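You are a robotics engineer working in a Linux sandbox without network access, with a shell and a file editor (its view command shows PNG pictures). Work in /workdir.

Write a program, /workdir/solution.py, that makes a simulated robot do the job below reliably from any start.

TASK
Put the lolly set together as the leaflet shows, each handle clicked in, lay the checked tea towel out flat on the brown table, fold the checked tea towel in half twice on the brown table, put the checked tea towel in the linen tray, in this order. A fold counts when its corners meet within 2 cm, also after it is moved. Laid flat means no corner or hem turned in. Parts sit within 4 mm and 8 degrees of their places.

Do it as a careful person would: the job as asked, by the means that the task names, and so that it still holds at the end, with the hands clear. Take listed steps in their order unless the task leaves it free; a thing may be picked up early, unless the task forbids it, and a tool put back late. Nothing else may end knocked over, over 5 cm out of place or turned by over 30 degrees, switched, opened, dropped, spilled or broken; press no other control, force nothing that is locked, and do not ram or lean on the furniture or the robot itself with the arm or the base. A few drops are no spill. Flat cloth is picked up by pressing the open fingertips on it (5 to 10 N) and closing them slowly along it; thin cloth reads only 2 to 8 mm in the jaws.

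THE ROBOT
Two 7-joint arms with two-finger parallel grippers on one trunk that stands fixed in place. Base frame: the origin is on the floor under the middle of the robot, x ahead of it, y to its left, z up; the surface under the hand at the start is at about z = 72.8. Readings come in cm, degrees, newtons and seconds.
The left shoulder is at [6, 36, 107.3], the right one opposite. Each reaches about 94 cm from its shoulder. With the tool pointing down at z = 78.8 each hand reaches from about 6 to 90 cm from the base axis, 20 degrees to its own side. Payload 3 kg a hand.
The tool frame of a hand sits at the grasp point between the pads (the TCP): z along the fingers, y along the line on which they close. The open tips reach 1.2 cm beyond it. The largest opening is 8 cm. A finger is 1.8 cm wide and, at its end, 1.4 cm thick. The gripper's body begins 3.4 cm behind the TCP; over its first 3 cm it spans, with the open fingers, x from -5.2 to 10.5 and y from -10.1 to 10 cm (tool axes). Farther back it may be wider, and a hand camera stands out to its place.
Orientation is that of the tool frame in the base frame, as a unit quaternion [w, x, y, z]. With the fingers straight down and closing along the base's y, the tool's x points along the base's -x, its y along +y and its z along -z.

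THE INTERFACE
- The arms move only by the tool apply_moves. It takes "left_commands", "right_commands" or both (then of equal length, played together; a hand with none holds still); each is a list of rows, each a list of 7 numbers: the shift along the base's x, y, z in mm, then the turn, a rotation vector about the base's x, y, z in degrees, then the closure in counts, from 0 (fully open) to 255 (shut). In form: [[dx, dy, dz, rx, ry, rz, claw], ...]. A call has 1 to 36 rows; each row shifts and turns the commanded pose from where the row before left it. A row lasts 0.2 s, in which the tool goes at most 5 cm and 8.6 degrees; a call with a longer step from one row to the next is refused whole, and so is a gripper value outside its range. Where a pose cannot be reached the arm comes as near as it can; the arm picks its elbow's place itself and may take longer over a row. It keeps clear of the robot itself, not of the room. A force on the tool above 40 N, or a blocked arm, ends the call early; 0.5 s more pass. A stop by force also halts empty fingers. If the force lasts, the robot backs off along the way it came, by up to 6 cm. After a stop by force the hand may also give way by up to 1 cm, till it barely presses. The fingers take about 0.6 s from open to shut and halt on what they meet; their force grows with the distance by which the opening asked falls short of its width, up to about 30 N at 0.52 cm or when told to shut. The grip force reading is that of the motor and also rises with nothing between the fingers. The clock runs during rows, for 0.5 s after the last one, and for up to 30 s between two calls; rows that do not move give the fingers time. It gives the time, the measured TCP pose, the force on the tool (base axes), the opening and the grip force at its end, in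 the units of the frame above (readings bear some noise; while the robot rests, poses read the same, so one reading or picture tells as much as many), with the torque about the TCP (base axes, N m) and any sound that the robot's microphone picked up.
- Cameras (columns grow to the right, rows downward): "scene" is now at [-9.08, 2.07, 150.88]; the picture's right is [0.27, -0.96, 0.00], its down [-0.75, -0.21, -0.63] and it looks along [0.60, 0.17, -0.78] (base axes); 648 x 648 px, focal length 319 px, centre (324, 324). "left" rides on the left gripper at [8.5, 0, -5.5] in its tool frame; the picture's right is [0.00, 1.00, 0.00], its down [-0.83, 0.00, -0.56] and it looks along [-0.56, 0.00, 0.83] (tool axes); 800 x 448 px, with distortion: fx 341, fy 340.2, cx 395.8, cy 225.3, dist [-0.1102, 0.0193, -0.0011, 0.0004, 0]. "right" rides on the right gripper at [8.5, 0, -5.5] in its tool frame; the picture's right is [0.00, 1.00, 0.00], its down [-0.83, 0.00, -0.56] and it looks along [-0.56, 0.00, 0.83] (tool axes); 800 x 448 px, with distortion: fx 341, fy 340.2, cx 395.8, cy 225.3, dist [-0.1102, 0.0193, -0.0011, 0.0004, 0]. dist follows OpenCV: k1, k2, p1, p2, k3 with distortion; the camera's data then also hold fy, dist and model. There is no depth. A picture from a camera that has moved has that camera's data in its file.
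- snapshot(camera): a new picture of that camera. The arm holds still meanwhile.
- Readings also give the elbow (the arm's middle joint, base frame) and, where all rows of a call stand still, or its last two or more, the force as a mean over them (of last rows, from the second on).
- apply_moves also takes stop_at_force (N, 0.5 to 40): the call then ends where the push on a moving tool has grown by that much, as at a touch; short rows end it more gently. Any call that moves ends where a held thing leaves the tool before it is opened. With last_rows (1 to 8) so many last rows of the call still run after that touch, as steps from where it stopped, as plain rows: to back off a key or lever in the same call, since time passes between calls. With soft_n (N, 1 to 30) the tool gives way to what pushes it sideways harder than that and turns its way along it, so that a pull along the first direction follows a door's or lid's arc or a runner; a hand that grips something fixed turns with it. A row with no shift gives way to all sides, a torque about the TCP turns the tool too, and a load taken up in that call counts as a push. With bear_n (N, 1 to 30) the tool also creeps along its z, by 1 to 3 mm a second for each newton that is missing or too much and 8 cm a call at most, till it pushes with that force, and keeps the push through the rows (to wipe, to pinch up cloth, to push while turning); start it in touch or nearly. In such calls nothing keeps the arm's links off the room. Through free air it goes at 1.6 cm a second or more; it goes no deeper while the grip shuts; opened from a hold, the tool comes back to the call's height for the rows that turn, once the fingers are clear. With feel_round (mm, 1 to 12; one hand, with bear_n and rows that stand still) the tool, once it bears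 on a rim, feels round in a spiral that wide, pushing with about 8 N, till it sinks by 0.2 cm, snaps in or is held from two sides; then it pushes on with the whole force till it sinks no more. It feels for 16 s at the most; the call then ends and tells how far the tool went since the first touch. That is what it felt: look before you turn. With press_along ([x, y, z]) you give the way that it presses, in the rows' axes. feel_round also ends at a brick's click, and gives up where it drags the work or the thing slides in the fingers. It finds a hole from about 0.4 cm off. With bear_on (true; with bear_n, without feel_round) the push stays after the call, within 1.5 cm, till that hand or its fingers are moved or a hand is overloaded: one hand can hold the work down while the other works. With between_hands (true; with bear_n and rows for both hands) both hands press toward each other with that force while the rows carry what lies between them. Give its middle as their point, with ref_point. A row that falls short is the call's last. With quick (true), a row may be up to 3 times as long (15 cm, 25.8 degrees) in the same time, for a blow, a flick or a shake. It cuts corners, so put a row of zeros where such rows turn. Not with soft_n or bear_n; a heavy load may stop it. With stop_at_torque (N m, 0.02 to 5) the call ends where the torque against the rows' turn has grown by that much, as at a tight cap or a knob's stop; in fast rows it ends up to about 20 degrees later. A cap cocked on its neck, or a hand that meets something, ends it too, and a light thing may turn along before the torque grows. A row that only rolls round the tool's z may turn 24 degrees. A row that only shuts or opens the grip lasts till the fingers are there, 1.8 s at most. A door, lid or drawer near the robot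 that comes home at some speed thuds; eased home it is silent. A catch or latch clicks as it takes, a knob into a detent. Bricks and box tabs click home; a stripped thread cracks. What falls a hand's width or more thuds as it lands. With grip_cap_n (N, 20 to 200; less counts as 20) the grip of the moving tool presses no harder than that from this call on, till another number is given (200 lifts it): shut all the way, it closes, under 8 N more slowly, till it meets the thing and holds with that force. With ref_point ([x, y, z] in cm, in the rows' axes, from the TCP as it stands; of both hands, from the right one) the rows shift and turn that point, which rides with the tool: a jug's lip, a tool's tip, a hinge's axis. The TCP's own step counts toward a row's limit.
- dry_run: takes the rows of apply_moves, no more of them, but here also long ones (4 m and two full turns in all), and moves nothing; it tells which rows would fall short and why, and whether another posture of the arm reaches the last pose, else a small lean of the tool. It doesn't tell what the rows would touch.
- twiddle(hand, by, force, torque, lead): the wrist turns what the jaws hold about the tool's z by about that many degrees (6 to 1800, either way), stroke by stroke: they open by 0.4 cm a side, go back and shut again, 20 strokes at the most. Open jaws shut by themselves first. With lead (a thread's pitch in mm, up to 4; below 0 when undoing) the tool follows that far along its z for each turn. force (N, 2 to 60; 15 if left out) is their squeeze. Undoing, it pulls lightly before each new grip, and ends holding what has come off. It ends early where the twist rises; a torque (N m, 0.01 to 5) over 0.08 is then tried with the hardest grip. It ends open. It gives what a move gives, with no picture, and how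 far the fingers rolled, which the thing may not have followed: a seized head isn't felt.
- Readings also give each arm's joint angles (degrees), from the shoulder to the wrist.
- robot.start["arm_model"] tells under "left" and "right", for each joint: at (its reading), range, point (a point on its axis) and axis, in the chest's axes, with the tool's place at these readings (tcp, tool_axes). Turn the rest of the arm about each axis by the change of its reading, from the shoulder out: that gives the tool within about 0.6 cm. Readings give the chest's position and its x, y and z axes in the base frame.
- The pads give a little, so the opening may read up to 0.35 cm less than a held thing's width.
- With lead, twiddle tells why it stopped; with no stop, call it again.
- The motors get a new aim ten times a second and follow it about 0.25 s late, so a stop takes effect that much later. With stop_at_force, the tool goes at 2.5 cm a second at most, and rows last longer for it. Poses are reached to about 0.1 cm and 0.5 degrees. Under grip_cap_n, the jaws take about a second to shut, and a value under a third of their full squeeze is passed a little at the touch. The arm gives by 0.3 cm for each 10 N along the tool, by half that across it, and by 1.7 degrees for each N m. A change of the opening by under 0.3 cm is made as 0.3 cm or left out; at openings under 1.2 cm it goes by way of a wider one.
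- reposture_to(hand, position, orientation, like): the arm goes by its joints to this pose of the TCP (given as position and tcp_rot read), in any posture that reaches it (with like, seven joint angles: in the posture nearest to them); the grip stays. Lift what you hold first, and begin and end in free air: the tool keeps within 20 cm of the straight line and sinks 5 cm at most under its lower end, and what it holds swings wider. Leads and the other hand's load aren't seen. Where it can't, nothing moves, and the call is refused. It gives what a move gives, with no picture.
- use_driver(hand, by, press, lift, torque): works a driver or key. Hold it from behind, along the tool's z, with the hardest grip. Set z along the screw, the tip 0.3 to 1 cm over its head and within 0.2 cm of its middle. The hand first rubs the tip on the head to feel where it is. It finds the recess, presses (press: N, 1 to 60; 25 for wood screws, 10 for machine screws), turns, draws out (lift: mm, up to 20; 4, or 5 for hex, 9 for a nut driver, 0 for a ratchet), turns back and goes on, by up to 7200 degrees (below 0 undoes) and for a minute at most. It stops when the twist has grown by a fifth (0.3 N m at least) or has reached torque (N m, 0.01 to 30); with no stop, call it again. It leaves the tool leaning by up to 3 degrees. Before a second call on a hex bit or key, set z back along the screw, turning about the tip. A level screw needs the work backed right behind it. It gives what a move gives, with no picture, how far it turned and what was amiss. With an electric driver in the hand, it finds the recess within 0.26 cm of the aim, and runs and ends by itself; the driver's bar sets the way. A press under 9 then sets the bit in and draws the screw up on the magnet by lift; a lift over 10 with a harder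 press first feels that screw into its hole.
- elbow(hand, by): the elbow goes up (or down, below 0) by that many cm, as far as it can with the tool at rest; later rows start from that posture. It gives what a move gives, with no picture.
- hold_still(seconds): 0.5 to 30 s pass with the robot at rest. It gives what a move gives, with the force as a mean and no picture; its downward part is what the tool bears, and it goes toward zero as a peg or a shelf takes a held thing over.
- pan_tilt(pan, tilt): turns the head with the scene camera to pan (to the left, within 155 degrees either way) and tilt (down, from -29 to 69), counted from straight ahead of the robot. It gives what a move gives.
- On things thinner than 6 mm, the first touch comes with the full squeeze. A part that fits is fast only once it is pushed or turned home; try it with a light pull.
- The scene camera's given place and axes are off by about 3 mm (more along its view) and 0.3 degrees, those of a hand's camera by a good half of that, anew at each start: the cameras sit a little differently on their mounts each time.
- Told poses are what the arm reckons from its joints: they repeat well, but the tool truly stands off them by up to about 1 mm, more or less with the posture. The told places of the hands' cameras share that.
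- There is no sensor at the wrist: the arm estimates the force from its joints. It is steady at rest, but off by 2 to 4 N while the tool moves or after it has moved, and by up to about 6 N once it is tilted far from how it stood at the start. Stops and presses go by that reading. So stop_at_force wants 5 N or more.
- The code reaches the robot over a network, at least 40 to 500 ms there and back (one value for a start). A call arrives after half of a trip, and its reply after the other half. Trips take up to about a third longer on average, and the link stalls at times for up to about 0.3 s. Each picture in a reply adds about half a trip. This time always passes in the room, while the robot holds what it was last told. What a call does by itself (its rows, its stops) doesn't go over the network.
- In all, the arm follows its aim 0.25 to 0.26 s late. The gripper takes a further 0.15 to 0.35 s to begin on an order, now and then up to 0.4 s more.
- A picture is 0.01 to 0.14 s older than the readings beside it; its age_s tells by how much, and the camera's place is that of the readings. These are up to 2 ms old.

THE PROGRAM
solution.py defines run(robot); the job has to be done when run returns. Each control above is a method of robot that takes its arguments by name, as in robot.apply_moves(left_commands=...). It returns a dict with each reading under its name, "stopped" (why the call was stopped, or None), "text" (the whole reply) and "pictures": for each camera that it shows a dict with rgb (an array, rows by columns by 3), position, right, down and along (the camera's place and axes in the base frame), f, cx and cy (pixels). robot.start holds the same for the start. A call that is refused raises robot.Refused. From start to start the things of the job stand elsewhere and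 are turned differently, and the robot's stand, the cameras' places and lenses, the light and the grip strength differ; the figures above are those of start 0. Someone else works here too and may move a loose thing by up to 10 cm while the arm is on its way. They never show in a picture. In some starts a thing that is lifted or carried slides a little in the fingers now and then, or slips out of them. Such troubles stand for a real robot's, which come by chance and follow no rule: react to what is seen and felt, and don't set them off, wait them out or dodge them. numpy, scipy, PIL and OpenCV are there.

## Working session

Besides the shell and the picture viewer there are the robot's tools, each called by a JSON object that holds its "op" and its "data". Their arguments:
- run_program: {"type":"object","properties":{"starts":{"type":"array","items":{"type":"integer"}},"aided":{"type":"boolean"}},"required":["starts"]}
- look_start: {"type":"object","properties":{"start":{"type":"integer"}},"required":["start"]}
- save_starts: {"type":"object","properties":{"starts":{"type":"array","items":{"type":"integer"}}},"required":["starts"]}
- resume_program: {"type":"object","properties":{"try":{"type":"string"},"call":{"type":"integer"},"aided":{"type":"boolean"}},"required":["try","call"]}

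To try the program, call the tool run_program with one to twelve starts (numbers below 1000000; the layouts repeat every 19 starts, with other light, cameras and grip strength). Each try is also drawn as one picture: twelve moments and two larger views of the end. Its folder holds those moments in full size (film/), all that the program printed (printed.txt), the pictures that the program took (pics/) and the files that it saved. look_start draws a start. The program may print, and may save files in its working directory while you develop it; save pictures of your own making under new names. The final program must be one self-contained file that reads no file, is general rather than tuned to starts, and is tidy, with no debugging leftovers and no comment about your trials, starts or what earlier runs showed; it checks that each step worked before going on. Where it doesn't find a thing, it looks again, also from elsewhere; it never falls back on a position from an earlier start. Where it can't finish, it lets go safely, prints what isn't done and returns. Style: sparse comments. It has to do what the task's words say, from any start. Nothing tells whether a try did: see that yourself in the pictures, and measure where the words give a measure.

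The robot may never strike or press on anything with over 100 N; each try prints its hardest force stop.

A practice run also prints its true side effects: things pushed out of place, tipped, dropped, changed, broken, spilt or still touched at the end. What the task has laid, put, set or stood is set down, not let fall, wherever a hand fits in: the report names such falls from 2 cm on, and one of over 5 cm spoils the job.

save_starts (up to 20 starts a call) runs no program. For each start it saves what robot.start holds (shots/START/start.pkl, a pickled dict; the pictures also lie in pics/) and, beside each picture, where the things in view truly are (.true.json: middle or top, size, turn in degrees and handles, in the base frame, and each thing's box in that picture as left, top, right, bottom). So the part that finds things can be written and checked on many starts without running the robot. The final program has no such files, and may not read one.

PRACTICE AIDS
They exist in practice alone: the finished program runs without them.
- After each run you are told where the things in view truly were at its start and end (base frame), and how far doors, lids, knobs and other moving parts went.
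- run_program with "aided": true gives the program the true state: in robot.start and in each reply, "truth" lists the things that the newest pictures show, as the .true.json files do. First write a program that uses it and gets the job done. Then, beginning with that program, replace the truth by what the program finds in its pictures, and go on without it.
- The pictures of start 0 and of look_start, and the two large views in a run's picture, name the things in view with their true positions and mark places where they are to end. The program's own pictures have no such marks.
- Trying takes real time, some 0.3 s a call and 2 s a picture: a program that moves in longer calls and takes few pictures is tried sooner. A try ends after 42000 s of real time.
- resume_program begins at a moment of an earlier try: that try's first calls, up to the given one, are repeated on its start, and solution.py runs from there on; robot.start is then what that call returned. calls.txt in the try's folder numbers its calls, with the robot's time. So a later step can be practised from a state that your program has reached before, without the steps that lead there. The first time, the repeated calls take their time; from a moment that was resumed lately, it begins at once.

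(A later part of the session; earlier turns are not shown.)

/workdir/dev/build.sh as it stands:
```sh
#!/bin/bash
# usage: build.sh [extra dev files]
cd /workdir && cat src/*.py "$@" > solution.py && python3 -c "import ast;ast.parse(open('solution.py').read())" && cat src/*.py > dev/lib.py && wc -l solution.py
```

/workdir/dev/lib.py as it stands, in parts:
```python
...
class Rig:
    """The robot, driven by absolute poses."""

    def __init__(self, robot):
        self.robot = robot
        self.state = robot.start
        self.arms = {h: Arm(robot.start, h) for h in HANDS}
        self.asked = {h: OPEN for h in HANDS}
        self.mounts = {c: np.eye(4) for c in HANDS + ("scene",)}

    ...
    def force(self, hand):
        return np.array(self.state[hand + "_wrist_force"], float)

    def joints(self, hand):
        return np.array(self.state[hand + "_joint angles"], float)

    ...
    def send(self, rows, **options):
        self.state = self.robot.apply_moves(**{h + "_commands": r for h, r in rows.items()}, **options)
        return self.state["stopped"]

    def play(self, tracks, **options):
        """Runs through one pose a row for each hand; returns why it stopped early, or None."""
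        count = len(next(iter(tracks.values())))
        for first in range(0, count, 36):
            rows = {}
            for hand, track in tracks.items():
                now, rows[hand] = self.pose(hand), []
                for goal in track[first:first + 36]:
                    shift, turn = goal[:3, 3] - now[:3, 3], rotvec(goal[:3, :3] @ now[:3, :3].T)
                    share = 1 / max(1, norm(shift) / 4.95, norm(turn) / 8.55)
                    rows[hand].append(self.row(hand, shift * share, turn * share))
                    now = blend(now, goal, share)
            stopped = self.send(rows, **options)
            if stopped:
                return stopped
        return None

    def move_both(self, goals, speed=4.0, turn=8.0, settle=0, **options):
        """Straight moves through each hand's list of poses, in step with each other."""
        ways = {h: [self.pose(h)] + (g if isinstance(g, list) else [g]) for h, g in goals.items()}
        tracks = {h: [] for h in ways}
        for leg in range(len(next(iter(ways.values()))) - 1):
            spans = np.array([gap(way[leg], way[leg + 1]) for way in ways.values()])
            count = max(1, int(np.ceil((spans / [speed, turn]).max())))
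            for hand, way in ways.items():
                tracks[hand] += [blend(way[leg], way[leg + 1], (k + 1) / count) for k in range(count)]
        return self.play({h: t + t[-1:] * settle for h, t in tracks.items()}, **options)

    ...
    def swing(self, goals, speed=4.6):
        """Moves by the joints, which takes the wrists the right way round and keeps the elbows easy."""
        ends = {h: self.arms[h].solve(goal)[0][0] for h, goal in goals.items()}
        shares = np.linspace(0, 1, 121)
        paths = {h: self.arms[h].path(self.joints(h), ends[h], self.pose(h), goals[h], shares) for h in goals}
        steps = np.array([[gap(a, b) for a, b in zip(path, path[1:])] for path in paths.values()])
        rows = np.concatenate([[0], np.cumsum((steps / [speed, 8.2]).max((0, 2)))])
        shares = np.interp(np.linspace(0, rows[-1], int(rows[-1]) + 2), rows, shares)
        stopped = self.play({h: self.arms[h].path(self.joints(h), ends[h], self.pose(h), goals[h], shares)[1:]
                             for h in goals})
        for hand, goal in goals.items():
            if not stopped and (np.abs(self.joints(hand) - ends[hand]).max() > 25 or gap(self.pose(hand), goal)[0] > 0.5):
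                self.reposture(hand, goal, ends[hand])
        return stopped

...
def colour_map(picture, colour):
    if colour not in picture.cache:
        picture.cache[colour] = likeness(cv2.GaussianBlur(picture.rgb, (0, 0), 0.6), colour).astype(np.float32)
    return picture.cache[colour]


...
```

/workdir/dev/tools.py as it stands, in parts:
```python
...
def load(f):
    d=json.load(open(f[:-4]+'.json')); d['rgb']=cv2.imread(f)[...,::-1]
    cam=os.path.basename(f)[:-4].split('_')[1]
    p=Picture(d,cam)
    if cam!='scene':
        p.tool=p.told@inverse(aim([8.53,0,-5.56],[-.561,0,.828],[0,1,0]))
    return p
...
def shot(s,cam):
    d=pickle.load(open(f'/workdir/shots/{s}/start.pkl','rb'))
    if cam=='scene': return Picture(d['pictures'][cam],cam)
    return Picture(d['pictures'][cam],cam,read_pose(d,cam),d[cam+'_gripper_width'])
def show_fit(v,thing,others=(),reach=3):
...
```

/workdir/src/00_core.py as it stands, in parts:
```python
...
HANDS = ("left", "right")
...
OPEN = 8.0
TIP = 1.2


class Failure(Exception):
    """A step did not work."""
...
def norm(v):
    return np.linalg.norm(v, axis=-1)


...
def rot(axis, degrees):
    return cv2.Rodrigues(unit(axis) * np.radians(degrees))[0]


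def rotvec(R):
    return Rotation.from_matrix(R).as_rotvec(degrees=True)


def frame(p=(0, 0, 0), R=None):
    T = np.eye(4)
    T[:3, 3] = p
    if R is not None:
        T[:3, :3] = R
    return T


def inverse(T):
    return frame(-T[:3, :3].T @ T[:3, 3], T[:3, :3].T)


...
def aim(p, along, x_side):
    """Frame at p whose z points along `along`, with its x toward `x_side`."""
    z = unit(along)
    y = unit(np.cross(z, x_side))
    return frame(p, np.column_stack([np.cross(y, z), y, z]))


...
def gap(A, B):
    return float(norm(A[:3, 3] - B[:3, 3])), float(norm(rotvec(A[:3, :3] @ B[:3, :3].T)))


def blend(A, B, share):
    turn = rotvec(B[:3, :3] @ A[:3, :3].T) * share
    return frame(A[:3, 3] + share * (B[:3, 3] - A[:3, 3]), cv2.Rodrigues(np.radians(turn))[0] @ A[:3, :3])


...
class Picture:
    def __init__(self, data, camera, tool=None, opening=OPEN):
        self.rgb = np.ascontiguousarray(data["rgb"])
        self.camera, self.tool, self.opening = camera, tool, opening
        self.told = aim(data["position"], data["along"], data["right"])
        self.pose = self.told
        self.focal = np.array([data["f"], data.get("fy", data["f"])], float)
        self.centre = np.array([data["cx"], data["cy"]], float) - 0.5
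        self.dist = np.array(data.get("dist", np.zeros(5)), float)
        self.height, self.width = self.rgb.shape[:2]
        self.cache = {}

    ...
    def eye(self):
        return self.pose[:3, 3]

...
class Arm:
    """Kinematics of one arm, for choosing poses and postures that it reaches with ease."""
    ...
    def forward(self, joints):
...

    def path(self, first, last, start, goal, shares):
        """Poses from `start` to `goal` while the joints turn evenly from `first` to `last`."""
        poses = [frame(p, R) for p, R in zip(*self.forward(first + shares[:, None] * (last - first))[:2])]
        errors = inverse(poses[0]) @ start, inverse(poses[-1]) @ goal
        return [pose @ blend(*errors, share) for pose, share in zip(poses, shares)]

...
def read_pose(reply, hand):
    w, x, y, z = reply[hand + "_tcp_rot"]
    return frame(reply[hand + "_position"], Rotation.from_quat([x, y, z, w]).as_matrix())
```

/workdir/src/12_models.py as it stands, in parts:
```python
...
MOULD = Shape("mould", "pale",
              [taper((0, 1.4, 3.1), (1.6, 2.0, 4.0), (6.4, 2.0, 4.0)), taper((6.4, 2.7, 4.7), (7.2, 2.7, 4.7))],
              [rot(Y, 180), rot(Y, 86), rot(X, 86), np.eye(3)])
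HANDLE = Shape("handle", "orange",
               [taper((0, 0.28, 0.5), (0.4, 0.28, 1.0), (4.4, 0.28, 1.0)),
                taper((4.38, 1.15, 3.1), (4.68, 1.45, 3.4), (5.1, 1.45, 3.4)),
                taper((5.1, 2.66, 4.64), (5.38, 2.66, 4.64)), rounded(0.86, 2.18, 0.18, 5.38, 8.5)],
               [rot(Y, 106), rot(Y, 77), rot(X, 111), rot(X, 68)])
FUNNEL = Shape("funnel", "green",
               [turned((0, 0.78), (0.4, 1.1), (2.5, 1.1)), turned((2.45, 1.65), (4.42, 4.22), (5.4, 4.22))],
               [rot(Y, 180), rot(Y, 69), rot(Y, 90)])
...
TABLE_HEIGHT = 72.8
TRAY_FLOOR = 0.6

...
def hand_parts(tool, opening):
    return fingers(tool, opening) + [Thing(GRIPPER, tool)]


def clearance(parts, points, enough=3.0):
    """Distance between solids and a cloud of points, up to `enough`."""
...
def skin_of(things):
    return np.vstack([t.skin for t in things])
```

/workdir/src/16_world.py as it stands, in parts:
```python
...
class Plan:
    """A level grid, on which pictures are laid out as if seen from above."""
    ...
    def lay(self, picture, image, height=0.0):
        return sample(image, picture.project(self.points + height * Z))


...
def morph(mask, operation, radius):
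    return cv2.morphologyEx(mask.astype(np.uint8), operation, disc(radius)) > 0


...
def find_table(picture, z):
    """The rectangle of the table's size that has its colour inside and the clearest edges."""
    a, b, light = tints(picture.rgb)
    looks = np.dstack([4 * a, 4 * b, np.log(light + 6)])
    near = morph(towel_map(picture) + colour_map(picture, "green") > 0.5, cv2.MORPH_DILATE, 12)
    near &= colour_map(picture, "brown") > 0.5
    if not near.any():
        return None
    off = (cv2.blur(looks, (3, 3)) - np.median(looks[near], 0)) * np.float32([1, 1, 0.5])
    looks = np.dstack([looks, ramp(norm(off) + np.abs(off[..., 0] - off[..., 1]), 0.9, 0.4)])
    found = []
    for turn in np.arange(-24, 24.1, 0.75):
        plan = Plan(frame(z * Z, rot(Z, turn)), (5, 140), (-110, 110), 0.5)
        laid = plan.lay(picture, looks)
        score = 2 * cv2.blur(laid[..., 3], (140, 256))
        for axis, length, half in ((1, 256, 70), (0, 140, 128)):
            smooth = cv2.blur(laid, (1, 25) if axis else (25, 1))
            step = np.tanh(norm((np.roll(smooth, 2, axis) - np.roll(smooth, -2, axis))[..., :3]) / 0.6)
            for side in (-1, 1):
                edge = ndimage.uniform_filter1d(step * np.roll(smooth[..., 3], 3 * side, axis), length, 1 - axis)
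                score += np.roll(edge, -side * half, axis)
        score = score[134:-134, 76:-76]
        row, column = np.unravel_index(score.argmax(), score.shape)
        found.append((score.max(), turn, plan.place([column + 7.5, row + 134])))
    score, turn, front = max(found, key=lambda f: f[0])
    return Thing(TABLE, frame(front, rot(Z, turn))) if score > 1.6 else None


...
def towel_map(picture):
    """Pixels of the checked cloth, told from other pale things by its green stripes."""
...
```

View /workdir/dev/a.png

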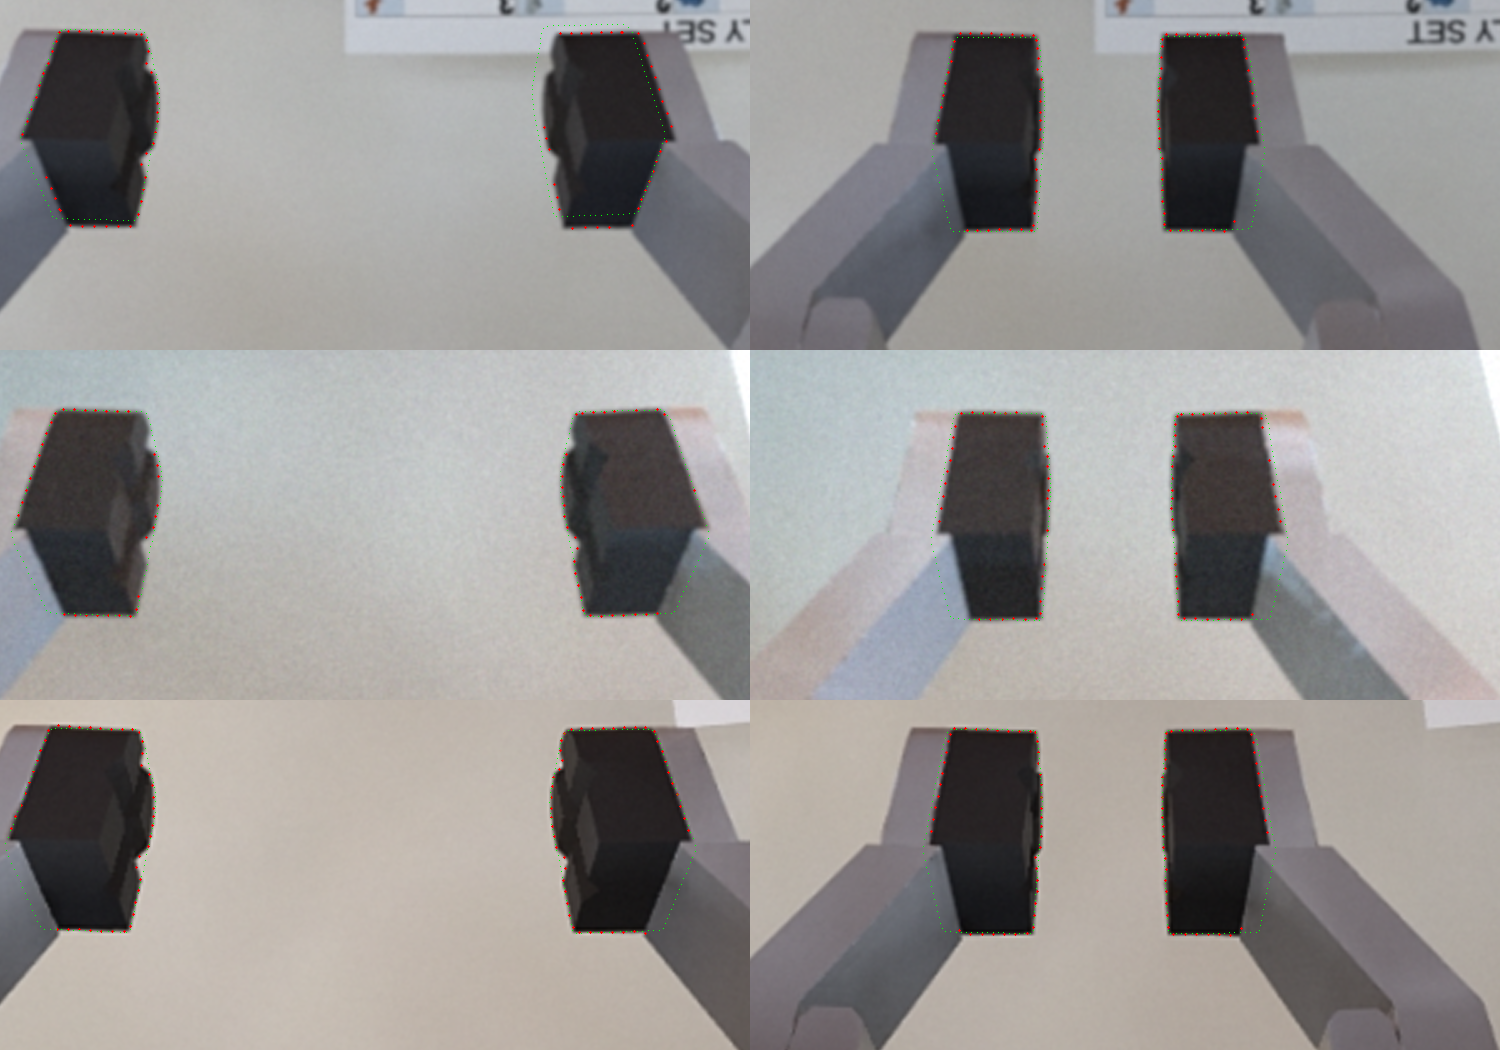

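View /workdir/dev/b.png

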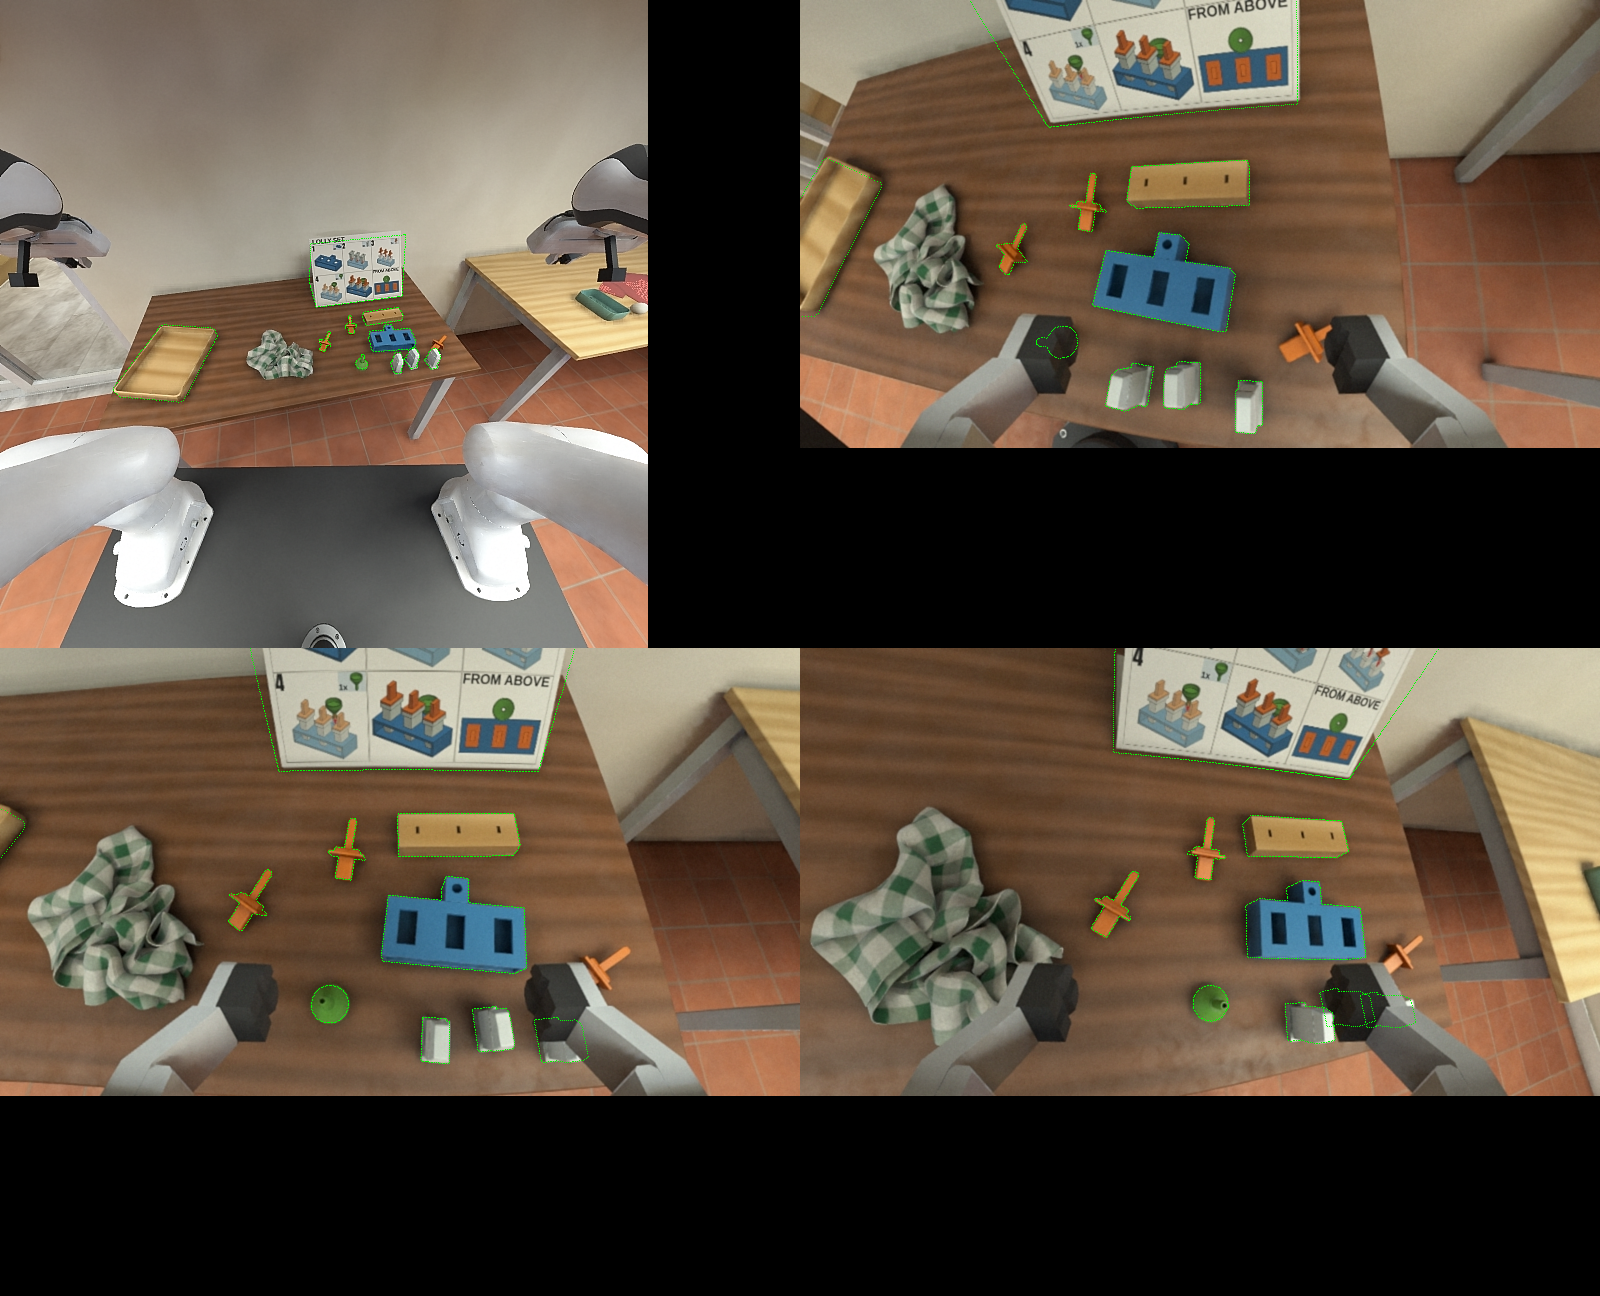

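```bash
cd /workdir && python3 - <<'E'
s=open('src/16_world.py').read()
s=s.replace('''    near = morph(towel_map(picture) + colour_map(picture, "green") > 0.5, cv2.MORPH_DILATE, 12)
    near &= colour_map(picture, "brown") > 0.5
    if not near.any():
        return None
    off = (cv2.blur(looks, (3, 3)) - np.median(looks[near], 0)) * np.float32([1, 1, 0.5])
''','''    ahead = Plan(frame(z * Z), (45, 85), (-40, 40), 1.0)
    brown = ahead.lay(picture, looks)[ahead.lay(picture, colour_map(picture, "brown")) > 0.5]
    if not len(brown):
        return None
    off = (cv2.blur(looks, (3, 3)) - np.median(brown, 0)) * np.float32([1, 1, 0.5])
''')
open('src/16_world.py','w').write(s)
s=open('src/00_core.py').read()
s=s.replace('''    def __init__(self, data, camera, tool=None, opening=OPEN):
        self.rgb = np.ascontiguousarray(data["rgb"])
        self.camera, self.tool, self.opening = camera, tool, opening
''','''    def __init__(self, data, camera):
        self.rgb = np.ascontiguousarray(data["rgb"])
        self.camera, self.tool, self.opening = camera, None, OPEN
''')
s=s.replace('''    def path(self''','''    def balls(self, joints):
        """Centres of balls of ARM_RADIUS that cover the arm down to the wrist."""
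        _, _, points, axes = self.forward(joints)
        shoulder, elbow, wrist, flange = (points[:, k] for k in (1, 3, 5, 6))
        bulge = FOREARM_BULGE * axes[:, 5]
        lines = ((shoulder, elbow, 4), (elbow, wrist + bulge, 6), (wrist, flange, 2))
        return np.concatenate([np.linspace(a, b, n, axis=1) for a, b, n in lines], 1)

    def path(self''')
s=s.replace("TIP = 1.2\n","TIP = 1.2\nARM_RADIUS = 7.5\nFOREARM_BULGE = 6.0\n")
open('src/00_core.py','w').write(s)
s=open('dev/tools.py').read()
s=s.replace("    return Picture(d['pictures'][cam],cam,read_pose(d,cam),d[cam+'_gripper_width'])","    p=Picture(d['pictures'][cam],cam); p.tool=read_pose(d,cam); p.opening=d[cam+'_gripper_width']; return p")
open('dev/tools.py','w').write(s)
E
cat > src/05_rig.py <<'E'
class Rig:
    """The robot, driven by absolute poses."""

    def __init__(self, robot):
        self.robot = robot
        self.state = robot.start
        self.arms = {h: Arm(robot.start, h) for h in HANDS}
        self.asked = {h: OPEN for h in HANDS}
        self.mounts = {h: inverse(self.pose(h)) @ self.shoot(h).told for h in HANDS}
        self.mount_errors = {h: np.eye(4) for h in HANDS}

    def pose(self, hand):
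        return read_pose(self.state, hand)

    def place(self, hand):
        return np.array(self.state[hand + "_position"], float)

    def opening(self, hand):
        return float(self.state[hand + "_gripper_width"])

    def force(self, hand):
        return np.array(self.state[hand + "_wrist_force"], float)

    def joints(self, hand):
        return np.array(self.state[hand + "_joint angles"], float)

    def shoot(self, camera):
        return Picture(self.robot.snapshot(camera=camera)["pictures"][camera], camera)

    def look(self, camera):
        picture = self.shoot(camera)
        if camera in HANDS:
            picture.tool, picture.opening = picture.told @ inverse(self.mounts[camera]), self.opening(camera)
            picture.pose = picture.told @ self.mount_errors[camera]
        return picture

    def row(self, hand, shift=(0, 0, 0), turn=(0, 0, 0)):
        claw = float(np.clip(255 * (1 - self.asked[hand] / OPEN), 0, 255))
        return [*(10.0 * float(s) for s in shift), *map(float, turn), claw]

    def send(self, rows, **options):
        self.state = self.robot.apply_moves(**{h + "_commands": r for h, r in rows.items()}, **options)
        return self.state["stopped"]

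    def play(self, tracks, **options):
        """Runs through one pose a row for each hand; returns why it stopped early, or None."""
        count = len(next(iter(tracks.values())))
        for first in range(0, count, 36):
            rows = {}
            for hand, track in tracks.items():
                now, rows[hand] = self.pose(hand), []
                for goal in track[first:first + 36]:
                    shift, turn = goal[:3, 3] - now[:3, 3], rotvec(goal[:3, :3] @ now[:3, :3].T)
                    share = 1 / max(1, norm(shift) / 4.95, norm(turn) / 8.55)
                    rows[hand].append(self.row(hand, shift * share, turn * share))
                    now = blend(now, goal, share)
            stopped = self.send(rows, **options)
            if stopped:
                return stopped
        return None

    def move_both(self, goals, speed=4.0, turn=8.0, settle=1, **options):
        """Straight moves through each hand's list of poses, in step with each other."""
        ways = {h: [self.pose(h)] + (g if isinstance(g, list) else [g]) for h, g in goals.items()}
        tracks = {h: [] for h in ways}
        for leg in range(len(next(iter(ways.values()))) - 1):
            spans = np.array([gap(way[leg], way[leg + 1]) for way in ways.values()])
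            count = max(1, int(np.ceil((spans / [speed, turn]).max())))
            for hand, way in ways.items():
                tracks[hand] += [blend(way[leg], way[leg + 1], (k + 1) / count) for k in range(count)]
        return self.play({h: t + t[-1:] * settle for h, t in tracks.items()}, **options)

    def move(self, hand, goal, **options):
        return self.move_both({hand: goal}, **options)

    def swing(self, goals, joints, speed=4.6):
        """Moves by the joints, which takes the wrists the right way round and keeps the elbows easy."""
        def paths(shares):
            return {h: self.arms[h].path(self.joints(h), joints[h], self.pose(h), goals[h], shares) for h in goals}

        fine = np.linspace(0, 1, 61)
        steps = np.array([[gap(a, b) for a, b in zip(path, path[1:])] for path in paths(fine).values()])
        rows = np.concatenate([[0], np.cumsum((steps / [speed, 8.2]).max((0, 2)) + 1e-6)])
        shares = np.interp(np.linspace(0, rows[-1], int(rows[-1]) + 2), rows, fine)
        stopped = self.play(paths(np.append(shares[1:], 1.0)))
        for hand, goal in goals.items():
            astray = np.abs(self.joints(hand) - joints[hand]).max() > 30 or not self.is_at(hand, goal)
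            if astray and not stopped:
                self.reposture(hand, goal, joints[hand])
        return stopped

    def is_at(self, hand, goal, within=0.5):
        shift, turn = gap(self.pose(hand), goal)
        return shift < within and turn < 6 * within

    def reposture(self, hand, goal, joints):
        x, y, z, w = Rotation.from_matrix(goal[:3, :3]).as_quat().tolist()
        try:
            self.state = self.robot.reposture_to(hand=hand, position=goal[:3, 3].tolist(),
                                                 orientation=[w, x, y, z], like=joints.tolist())
        except self.robot.Refused:
            if not self.is_at(hand, goal):
                raise Failure(f"the {hand} arm finds no way to its goal") from None

    def grip(self, hands, width, wait=1, **options):
        hands = [hands] if isinstance(hands, str) else list(hands)
        for hand in hands:
            self.asked[hand] = width
        self.send({h: [self.row(h)] * (1 + wait) for h in hands}, **options)
        return self.opening(hands[0])

    def rest(self, seconds=0.5):
        self.state = self.robot.hold_still(seconds=seconds)

    def turn_head(self, pan, tilt):
        self.state = self.robot.pan_tilt(pan=float(pan), tilt=float(tilt))


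E
cat > src/20_grasps.py <<'E'
# ---------------------------------------------------------------- ways to hold the parts

class Grasp:
    """The tool's pose in a part's frame, the width between the jaws, and how much it is disliked."""

    def __init__(self, pose, width, cost):
        self.pose, self.width, self.cost = pose, width, cost


def grasps(shape, spot, approach, closing, width, tilts=(0,), cost=0.0, pad=(0, 0, 0.3)):
    """All grasps that put the point `pad` of the tool on `spot`, with the camera on either side."""
    found = []
    for tilt, side, turn in itertools.product(tilts, (1, -1), symmetries(shape)):
        along = rot(closing, tilt) @ approach
        lower = np.array(pad) * [side * np.sign(tilt), 1, 1]
        pose = turn @ aim(spot, along, side * np.cross(closing, along)) @ frame(-lower)
        found.append(Grasp(pose, width, cost + abs(abs(tilt) - abs(tilts[0])) / 100))
    return found


def symmetries(shape):
    return [frame(R=rot(Z, turn)) for turn in range(0, 360, 20 if shape is FUNNEL else 180)]


FAN = (0, 15, -15, 30, -30, 45, -45)
PICKS = {
    MOULD: (grasps(MOULD, (0, 0, 2.0), Z, X, 2.0, (0, 15, 30, 45))
            + grasps(MOULD, (0, 0, 2.0), Z, Y, 4.0, (0, 15, 30, 45), 0.1)
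            + grasps(MOULD, (0, 0, 2.4), X, Y, 4.0, FAN, 0.2)
            + grasps(MOULD, (0, 0, 6.8), X, Y, 4.7, FAN, 0.3)
            + grasps(MOULD, (0, -1.2, 2.6), Y, X, 2.0, FAN, 0.2)
            + grasps(MOULD, (0, 0, 6.9), -Z, X, 2.7, (0, 15, 30))
            + grasps(MOULD, (0, 0, 6.9), -Z, Y, 4.7, (0, 15, 30), 0.1)),
    HANDLE: (grasps(HANDLE, (-0.3, 0, 6.9), X, Y, 2.2, FAN + (60,))
             + grasps(HANDLE, (-0.3, 0, 5.25), X, Y, 4.64, FAN + (60,), 0.15)
             + grasps(HANDLE, (0, 0, 2.2), X, Y, 1.0, FAN + (60,), 0.5)
             + grasps(HANDLE, (0, -0.3, 7.0), Y, X, 0.9, FAN)),
    FUNNEL: (grasps(FUNNEL, (0, 0, 4.6), Z, X, 4.25, (42, 50), pad=(0.3, 0, 0.75))
             + grasps(FUNNEL, (0, 0, 1.2), Z, X, 1.1, (45, 30, 0), 0.4)
             + grasps(FUNNEL, (0, 0, 4.9), Y, X, 4.25, FAN, 0.1)),
}
RELAYS = {
    MOULD: (grasps(MOULD, (0, -1.0, 4.5), Y, X, 2.0, (0, 12, -12))
            + grasps(MOULD, (0, -0.7, 2.6), Y, X, 2.0, (30, 60), 0.1)),
    HANDLE: (grasps(HANDLE, (0, 0, 2.2), Y, X, 0.3, (30, 15, 50, 75))
             + grasps(HANDLE, (-0.3, 0, 5.25), X, Y, 4.64, (-30, -45), 0.4, (0, 0, 0.6))),
    FUNNEL: (grasps(FUNNEL, (0, 0, 1.1), Y, X, 1.1, (20, 5, 40, 70))
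             + grasps(FUNNEL, (0, 0, 4.9), Y, X, 4.25, (45,), 0.4, (0, 0, 0.6))),
}
SETTINGS = {
    MOULD: grasps(MOULD, (0, 0, 6.9), -Z, X, 2.7) + grasps(MOULD, (0, 0, 6.9), -Z, Y, 4.7, cost=0.4),
    HANDLE: grasps(HANDLE, (0, 0, 6.5), -Z, X, 0.9) + grasps(HANDLE, (0, 0, 6.5), -Z, Y, 2.2, cost=0.4),
    FUNNEL: grasps(FUNNEL, (0, 0, 5.0), -Z, X, 4.25)[:18],
}


def hand_gap(first, first_width, second, second_width):
    """Least room between two hands on one part, each coming and going with its jaws a little open."""
    room = 2.0
    for still, held, moving, width in ((first, first_width, second, second_width),
                                       (second, second_width, first, first_width)):
        points = skin_of(hand_parts(moving, width + 2 * JAW_ROOM))
        room = clearance(hand_parts(still, held), np.vstack([points, points - 1.5 * moving[:3, 2]]), room)
    return room


E
sed -i 's/^TRAY_FLOOR = 0.6/TRAY_FLOOR = 0.6\nJAW_ROOM = 0.7/' src/12_models.py
dev/build.sh; cd dev; cat > m5.py <<'E'
from tools import *
d=pickle.load(open('/workdir/shots/0/start.pkl','rb'))
for h in HANDS:
    A=Arm(d,h); print(A.points,A.axes[5],A.low,A.high)
f=lambda g:f"{g.pose[:3,3]} z{g.pose[:3,2]} x{g.pose[:3,0]} w{g.width}"
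for sh in (MOULD,HANDLE,FUNNEL):
    print(sh.name,len(PICKS[sh]),len(RELAYS[sh]),len(SETTINGS[sh]))
    n=len(symmetries(sh))
    for tag,L in (('pick',PICKS),('relay',RELAYS),('set',SETTINGS)):
      for g in L[sh][::n]:
        c=clearance(hand_parts(g.pose,g.width+.3),sh.skin)
        if c<0.1: print('  self',tag,f(g),round(c,2))
    t0=time.time()
    for g in RELAYS[sh][::n]:
        print('  ',f(g),np.array([hand_gap(g.pose,g.width,s.pose,s.width) for s in SETTINGS[sh]]).round(1))
    print(time.time()-t0)
g=PICKS[FUNNEL]
for k in (0,18,36,54): print(skin_of(hand_parts(FUNNEL.rests[0]@g[k].pose,5))[:,2].min())
E
python3 m5.py
```

```text
929 solution.py
[[  6.01  35.98 107.32]
 [  6.01  35.98 107.32]
 [  4.03  35.85 138.86]
 [ 12.25  36.39 139.38]
 [ 48.98  38.81 125.68]
 [ 48.98  38.81 125.68]
 [ 57.76  39.38 114.98]] [-0.07  1.    0.  ] [-164.  -99. -164.    6. -164.  -33. -209.] [164.  99. 164. 174. 164. 179. 119.]
[[  6.01 -36.02 107.32]
 [  6.01 -36.02 107.32]
 [ 11.75 -34.71 138.37]
 [ 19.5  -32.32 136.83]
 [ 54.47 -21.44 122.66]
 [ 54.47 -21.44 122.66]
 [ 62.86 -18.79 111.96]] [-0.3   0.95  0.  ] [-164.  -99. -164.    6. -164.  -33. -209.] [164.  99. 164. 174. 164. 179. 119.]
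mould 140 20 8
  self pick [-0.21  0.    2.61] z[ 0.71  0.   -0.71] x[-0.71  0.   -0.71] w4.0 -0.08
  self pick [-0.21  0.    2.61] z[ 0.71  0.   -0.71] x[0.71 0.   0.71] w4.0 -0.08
  self pick [-0.21  0.    6.59] z[0.71 0.   0.71] x[-0.71  0.    0.71] w4.7 -0.42
   [ 0.  -1.3  4.5] z[0. 1. 0.] x[0. 0. 1.] w2.0 [ 0.6 -0.8 -0.8  0.6 -2.1 -2.1 -2.1 -2.1]
   [ 0.  -1.3  4.5] z[0. 1. 0.] x[ 0.  0. -1.] w2.0 [0.6 0.6 0.6 0.6 0.1 0.1 0.1 0.1]
   [ 0.   -1.29  4.44] z[0.   0.98 0.21] x[ 0.   -0.21  0.98] w2.0 [ 0.4 -0.7 -0.7  0.4 -1.8 -1.8 -1.8 -1.8]
   [ 0.   -1.29  4.44] z[0.   0.98 0.21] x[ 0.    0.21 -0.98] w2.0 [0.4 0.4 0.4 0.4 0.6 0.6 0.6 0.6]
   [ 0.   -1.29  4.56] z[ 0.    0.98 -0.21] x[0.   0.21 0.98] w2.0 [-0.5 -0.6 -0.6 -0.5 -2.  -2.  -2.  -2. ]
   [ 0.   -1.29  4.56] z[ 0.    0.98 -0.21] x[ 0.   -0.21 -0.98] w2.0 [ 0.5  0.5  0.5  0.5 -0.8 -0.8 -0.8 -0.8]
   [ 0.   -0.96  2.45] z[0.   0.87 0.5 ] x[ 0.   -0.5   0.87] w2.0 [1.7 1.7 1.7 1.7 2.  2.  2.  2. ]
   [ 0.   -0.96  2.45] z[0.   0.87 0.5 ] x[ 0.    0.5  -0.87] w2.0 [1.7 1.7 1.7 1.7 2.  2.  2.  2. ]
   [ 0.   -0.85  2.34] z[0.   0.5  0.87] x[ 0.   -0.87  0.5 ] w2.0 [2. 2. 2. 2. 2. 2. 2. 2.]
   [ 0.   -0.85  2.34] z[0.   0.5  0.87] x[ 0.    0.87 -0.5 ] w2.0 [2. 2. 2. 2. 2. 2. 2. 2.]
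0.13531136512756348
handle 124 24 8
  self pick [-0.56  0.    6.75] z[0.87 0.   0.5 ] x[ 0.5   0.   -0.87] w2.2 -0.02
  self pick [-0.56  0.    6.75] z[0.87 0.   0.5 ] x[-0.5   0.    0.87] w2.2 -0.02
  self pick [-0.51  0.    6.69] z[0.71 0.   0.71] x[ 0.71  0.   -0.71] w2.2 0.0
  self pick [-0.51  0.    6.69] z[0.71 0.   0.71] x[-0.71  0.    0.71] w2.2 0.0
  self pick [-0.21  0.    2.41] z[ 0.71  0.   -0.71] x[-0.71  0.   -0.71] w1.0 0.04
  self pick [-0.21  0.    2.41] z[ 0.71  0.   -0.71] x[0.71 0.   0.71] w1.0 0.1
  self pick [-0.15  0.    2.46] z[ 0.5   0.   -0.87] x[-0.87  0.   -0.5 ] w1.0 -0.78
  self pick [-0.15  0.    2.46] z[ 0.5   0.   -0.87] x[0.87 0.   0.5 ] w1.0 -0.36
  self pick [ 0.   -0.51  6.79] z[0.   0.71 0.71] x[ 0.   -0.71  0.71] w0.9 -0.11
   [ 0.   -0.26  2.05] z[0.   0.87 0.5 ] x[ 0.   -0.5   0.87] w0.3 [1.6 1.6 1.6 1.6 2.  2.  2.  2. ]
   [ 0.   -0.26  2.05] z[0.   0.87 0.5 ] x[ 0.    0.5  -0.87] w0.3 [1.6 1.6 1.6 1.6 2.  2.  2.  2. ]
   [ 0.   -0.29  2.12] z[0.   0.97 0.26] x[ 0.   -0.26  0.97] w0.3 [ 2.   1.1  1.1  2.  -0.4 -0.4 -0.4 -0.4]
   [ 0.   -0.29  2.12] z[0.   0.97 0.26] x[ 0.    0.26 -0.97] w0.3 [2.  2.  2.  2.  1.9 1.9 1.9 1.9]
   [ 0.   -0.19  1.97] z[0.   0.64 0.77] x[ 0.   -0.77  0.64] w0.3 [1.5 1.5 1.5 1.5 2.  2.  2.  2. ]
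   [ 0.   -0.19  1.97] z[0.   0.64 0.77] x[ 0.    0.77 -0.64] w0.3 [1.5 1.5 1.5 1.5 2.  2.  2.  2. ]
   [ 0.   -0.08  1.91] z[0.   0.26 0.97] x[ 0.   -0.97  0.26] w0.3 [2.  2.  2.  2.  1.9 1.9 1.9 1.9]
   [ 0.   -0.08  1.91] z[0.   0.26 0.97] x[ 0.    0.97 -0.26] w0.3 [2.  2.  2.  2.  1.9 1.9 1.9 1.9]
   [-0.82  0.    4.95] z[0.87 0.   0.5 ] x[ 0.5   0.   -0.87] w4.64 [ 1.4  1.4  1.4  1.4 -0.3 -0.3 -0.3 -0.3]
   [-0.82  0.    4.95] z[0.87 0.   0.5 ] x[-0.5   0.    0.87] w4.64 [-0.3 -0.3 -0.3 -0.3 -0.3 -0.3 -0.3 -0.3]
   [-0.72  0.    4.83] z[0.71 0.   0.71] x[ 0.71  0.   -0.71] w4.64 [ 1.4  1.4  1.4  1.4 -0.2 -0.2 -0.2 -0.2]
   [-0.72  0.    4.83] z[0.71 0.   0.71] x[-0.71  0.    0.71] w4.64 [ 1.4  1.4  1.4  1.4 -0.2 -0.2 -0.2 -0.2]
0.16230130195617676
funnel 432 180 18
  self pick [0.   0.21 0.99] z[ 0.   -0.71  0.71] x[ 0.   -0.71 -0.71] w1.1 0.0
  self pick [0.   0.21 0.99] z[ 0.   -0.71  0.71] x[0.   0.71 0.71] w1.1 0.0
  self pick [0.   0.15 0.94] z[ 0.   -0.5   0.87] x[ 0.   -0.87 -0.5 ] w1.1 0.06
  self pick [0.   0.15 0.94] z[ 0.   -0.5   0.87] x[0.   0.87 0.5 ] w1.1 0.06
   [ 0.   -0.28  1.  ] z[0.   0.94 0.34] x[ 0.   -0.34  0.94] w1.1 [1.6 1.6 1.5 1.  0.  0.  0.9 1.5 1.5 1.6 1.4 1.5 1.1 0.  0.  0.9 1.5 1.5]
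   [ 0.   -0.28  1.  ] z[0.   0.94 0.34] x[ 0.    0.34 -0.94] w1.1 [1.6 1.6 1.5 1.9 1.8 1.7 1.6 1.5 1.5 1.6 1.6 1.5 1.9 1.8 1.7 1.6 1.5 1.5]
   [ 0.   -0.3   1.07] z[0.   1.   0.09] x[ 0.   -0.09  1.  ] w1.1 [ 0.6  0.5  0.9 -0.  -1.9 -1.9 -0.   1.3  0.5 -0.4  0.5  1.4 -0.  -1.9 -1.9 -0.   0.9  0.4]
   [ 0.   -0.3   1.07] z[0.   1.   0.09] x[ 0.    0.09 -1.  ] w1.1 [2.  1.7 1.4 0.9 0.6 0.6 0.9 1.4 1.5 2.  1.7 1.4 0.9 0.6 0.6 0.9 1.4 1.5]
   [ 0.   -0.23  0.91] z[0.   0.77 0.64] x[ 0.   -0.64  0.77] w1.1 [1.5 1.3 1.7 1.7 1.7 1.7 1.7 1.7 1.3 1.5 1.3 1.7 1.7 1.7 1.7 1.7 1.7 1.3]
   [ 0.   -0.23  0.91] z[0.   0.77 0.64] x[ 0.    0.64 -0.77] w1.1 [1.5 1.3 1.7 1.7 1.7 1.7 1.7 1.7 1.3 1.5 1.3 1.7 1.7 1.7 1.7 1.7 1.7 1.3]
   [ 0.   -0.1   0.82] z[0.   0.34 0.94] x[ 0.   -0.94  0.34] w1.1 [1.6 1.6 1.5 1.9 1.9 1.9 1.9 1.5 1.5 1.6 1.6 1.5 1.9 1.9 1.9 1.9 1.5 1.5]
   [ 0.   -0.1   0.82] z[0.   0.34 0.94] x[ 0.    0.94 -0.34] w1.1 [1.6 1.6 1.5 1.9 1.9 1.9 1.9 1.5 1.5 1.6 1.6 1.5 1.9 1.9 1.9 1.9 1.5 1.5]
   [ 0.   -0.42  4.48] z[0.   0.71 0.71] x[ 0.   -0.71  0.71] w4.25 [-0.7 -0.6 -0.2  0.5  0.5  0.5  0.5 -0.2 -0.5 -0.7 -0.6 -0.2  0.5  0.5  0.5  0.5 -0.2 -0.5]
   [ 0.   -0.42  4.48] z[0.   0.71 0.71] x[ 0.    0.71 -0.71] w4.25 [-0.7 -0.6 -0.2  0.5  0.5  0.5  0.5 -0.2 -0.5 -0.7 -0.6 -0.2  0.5  0.5  0.5  0.5 -0.2 -0.5]
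0.3055715560913086
-0.3239892869682799
-1.4583420874157031
-0.39318686723933616
-2.9605788813691882
```

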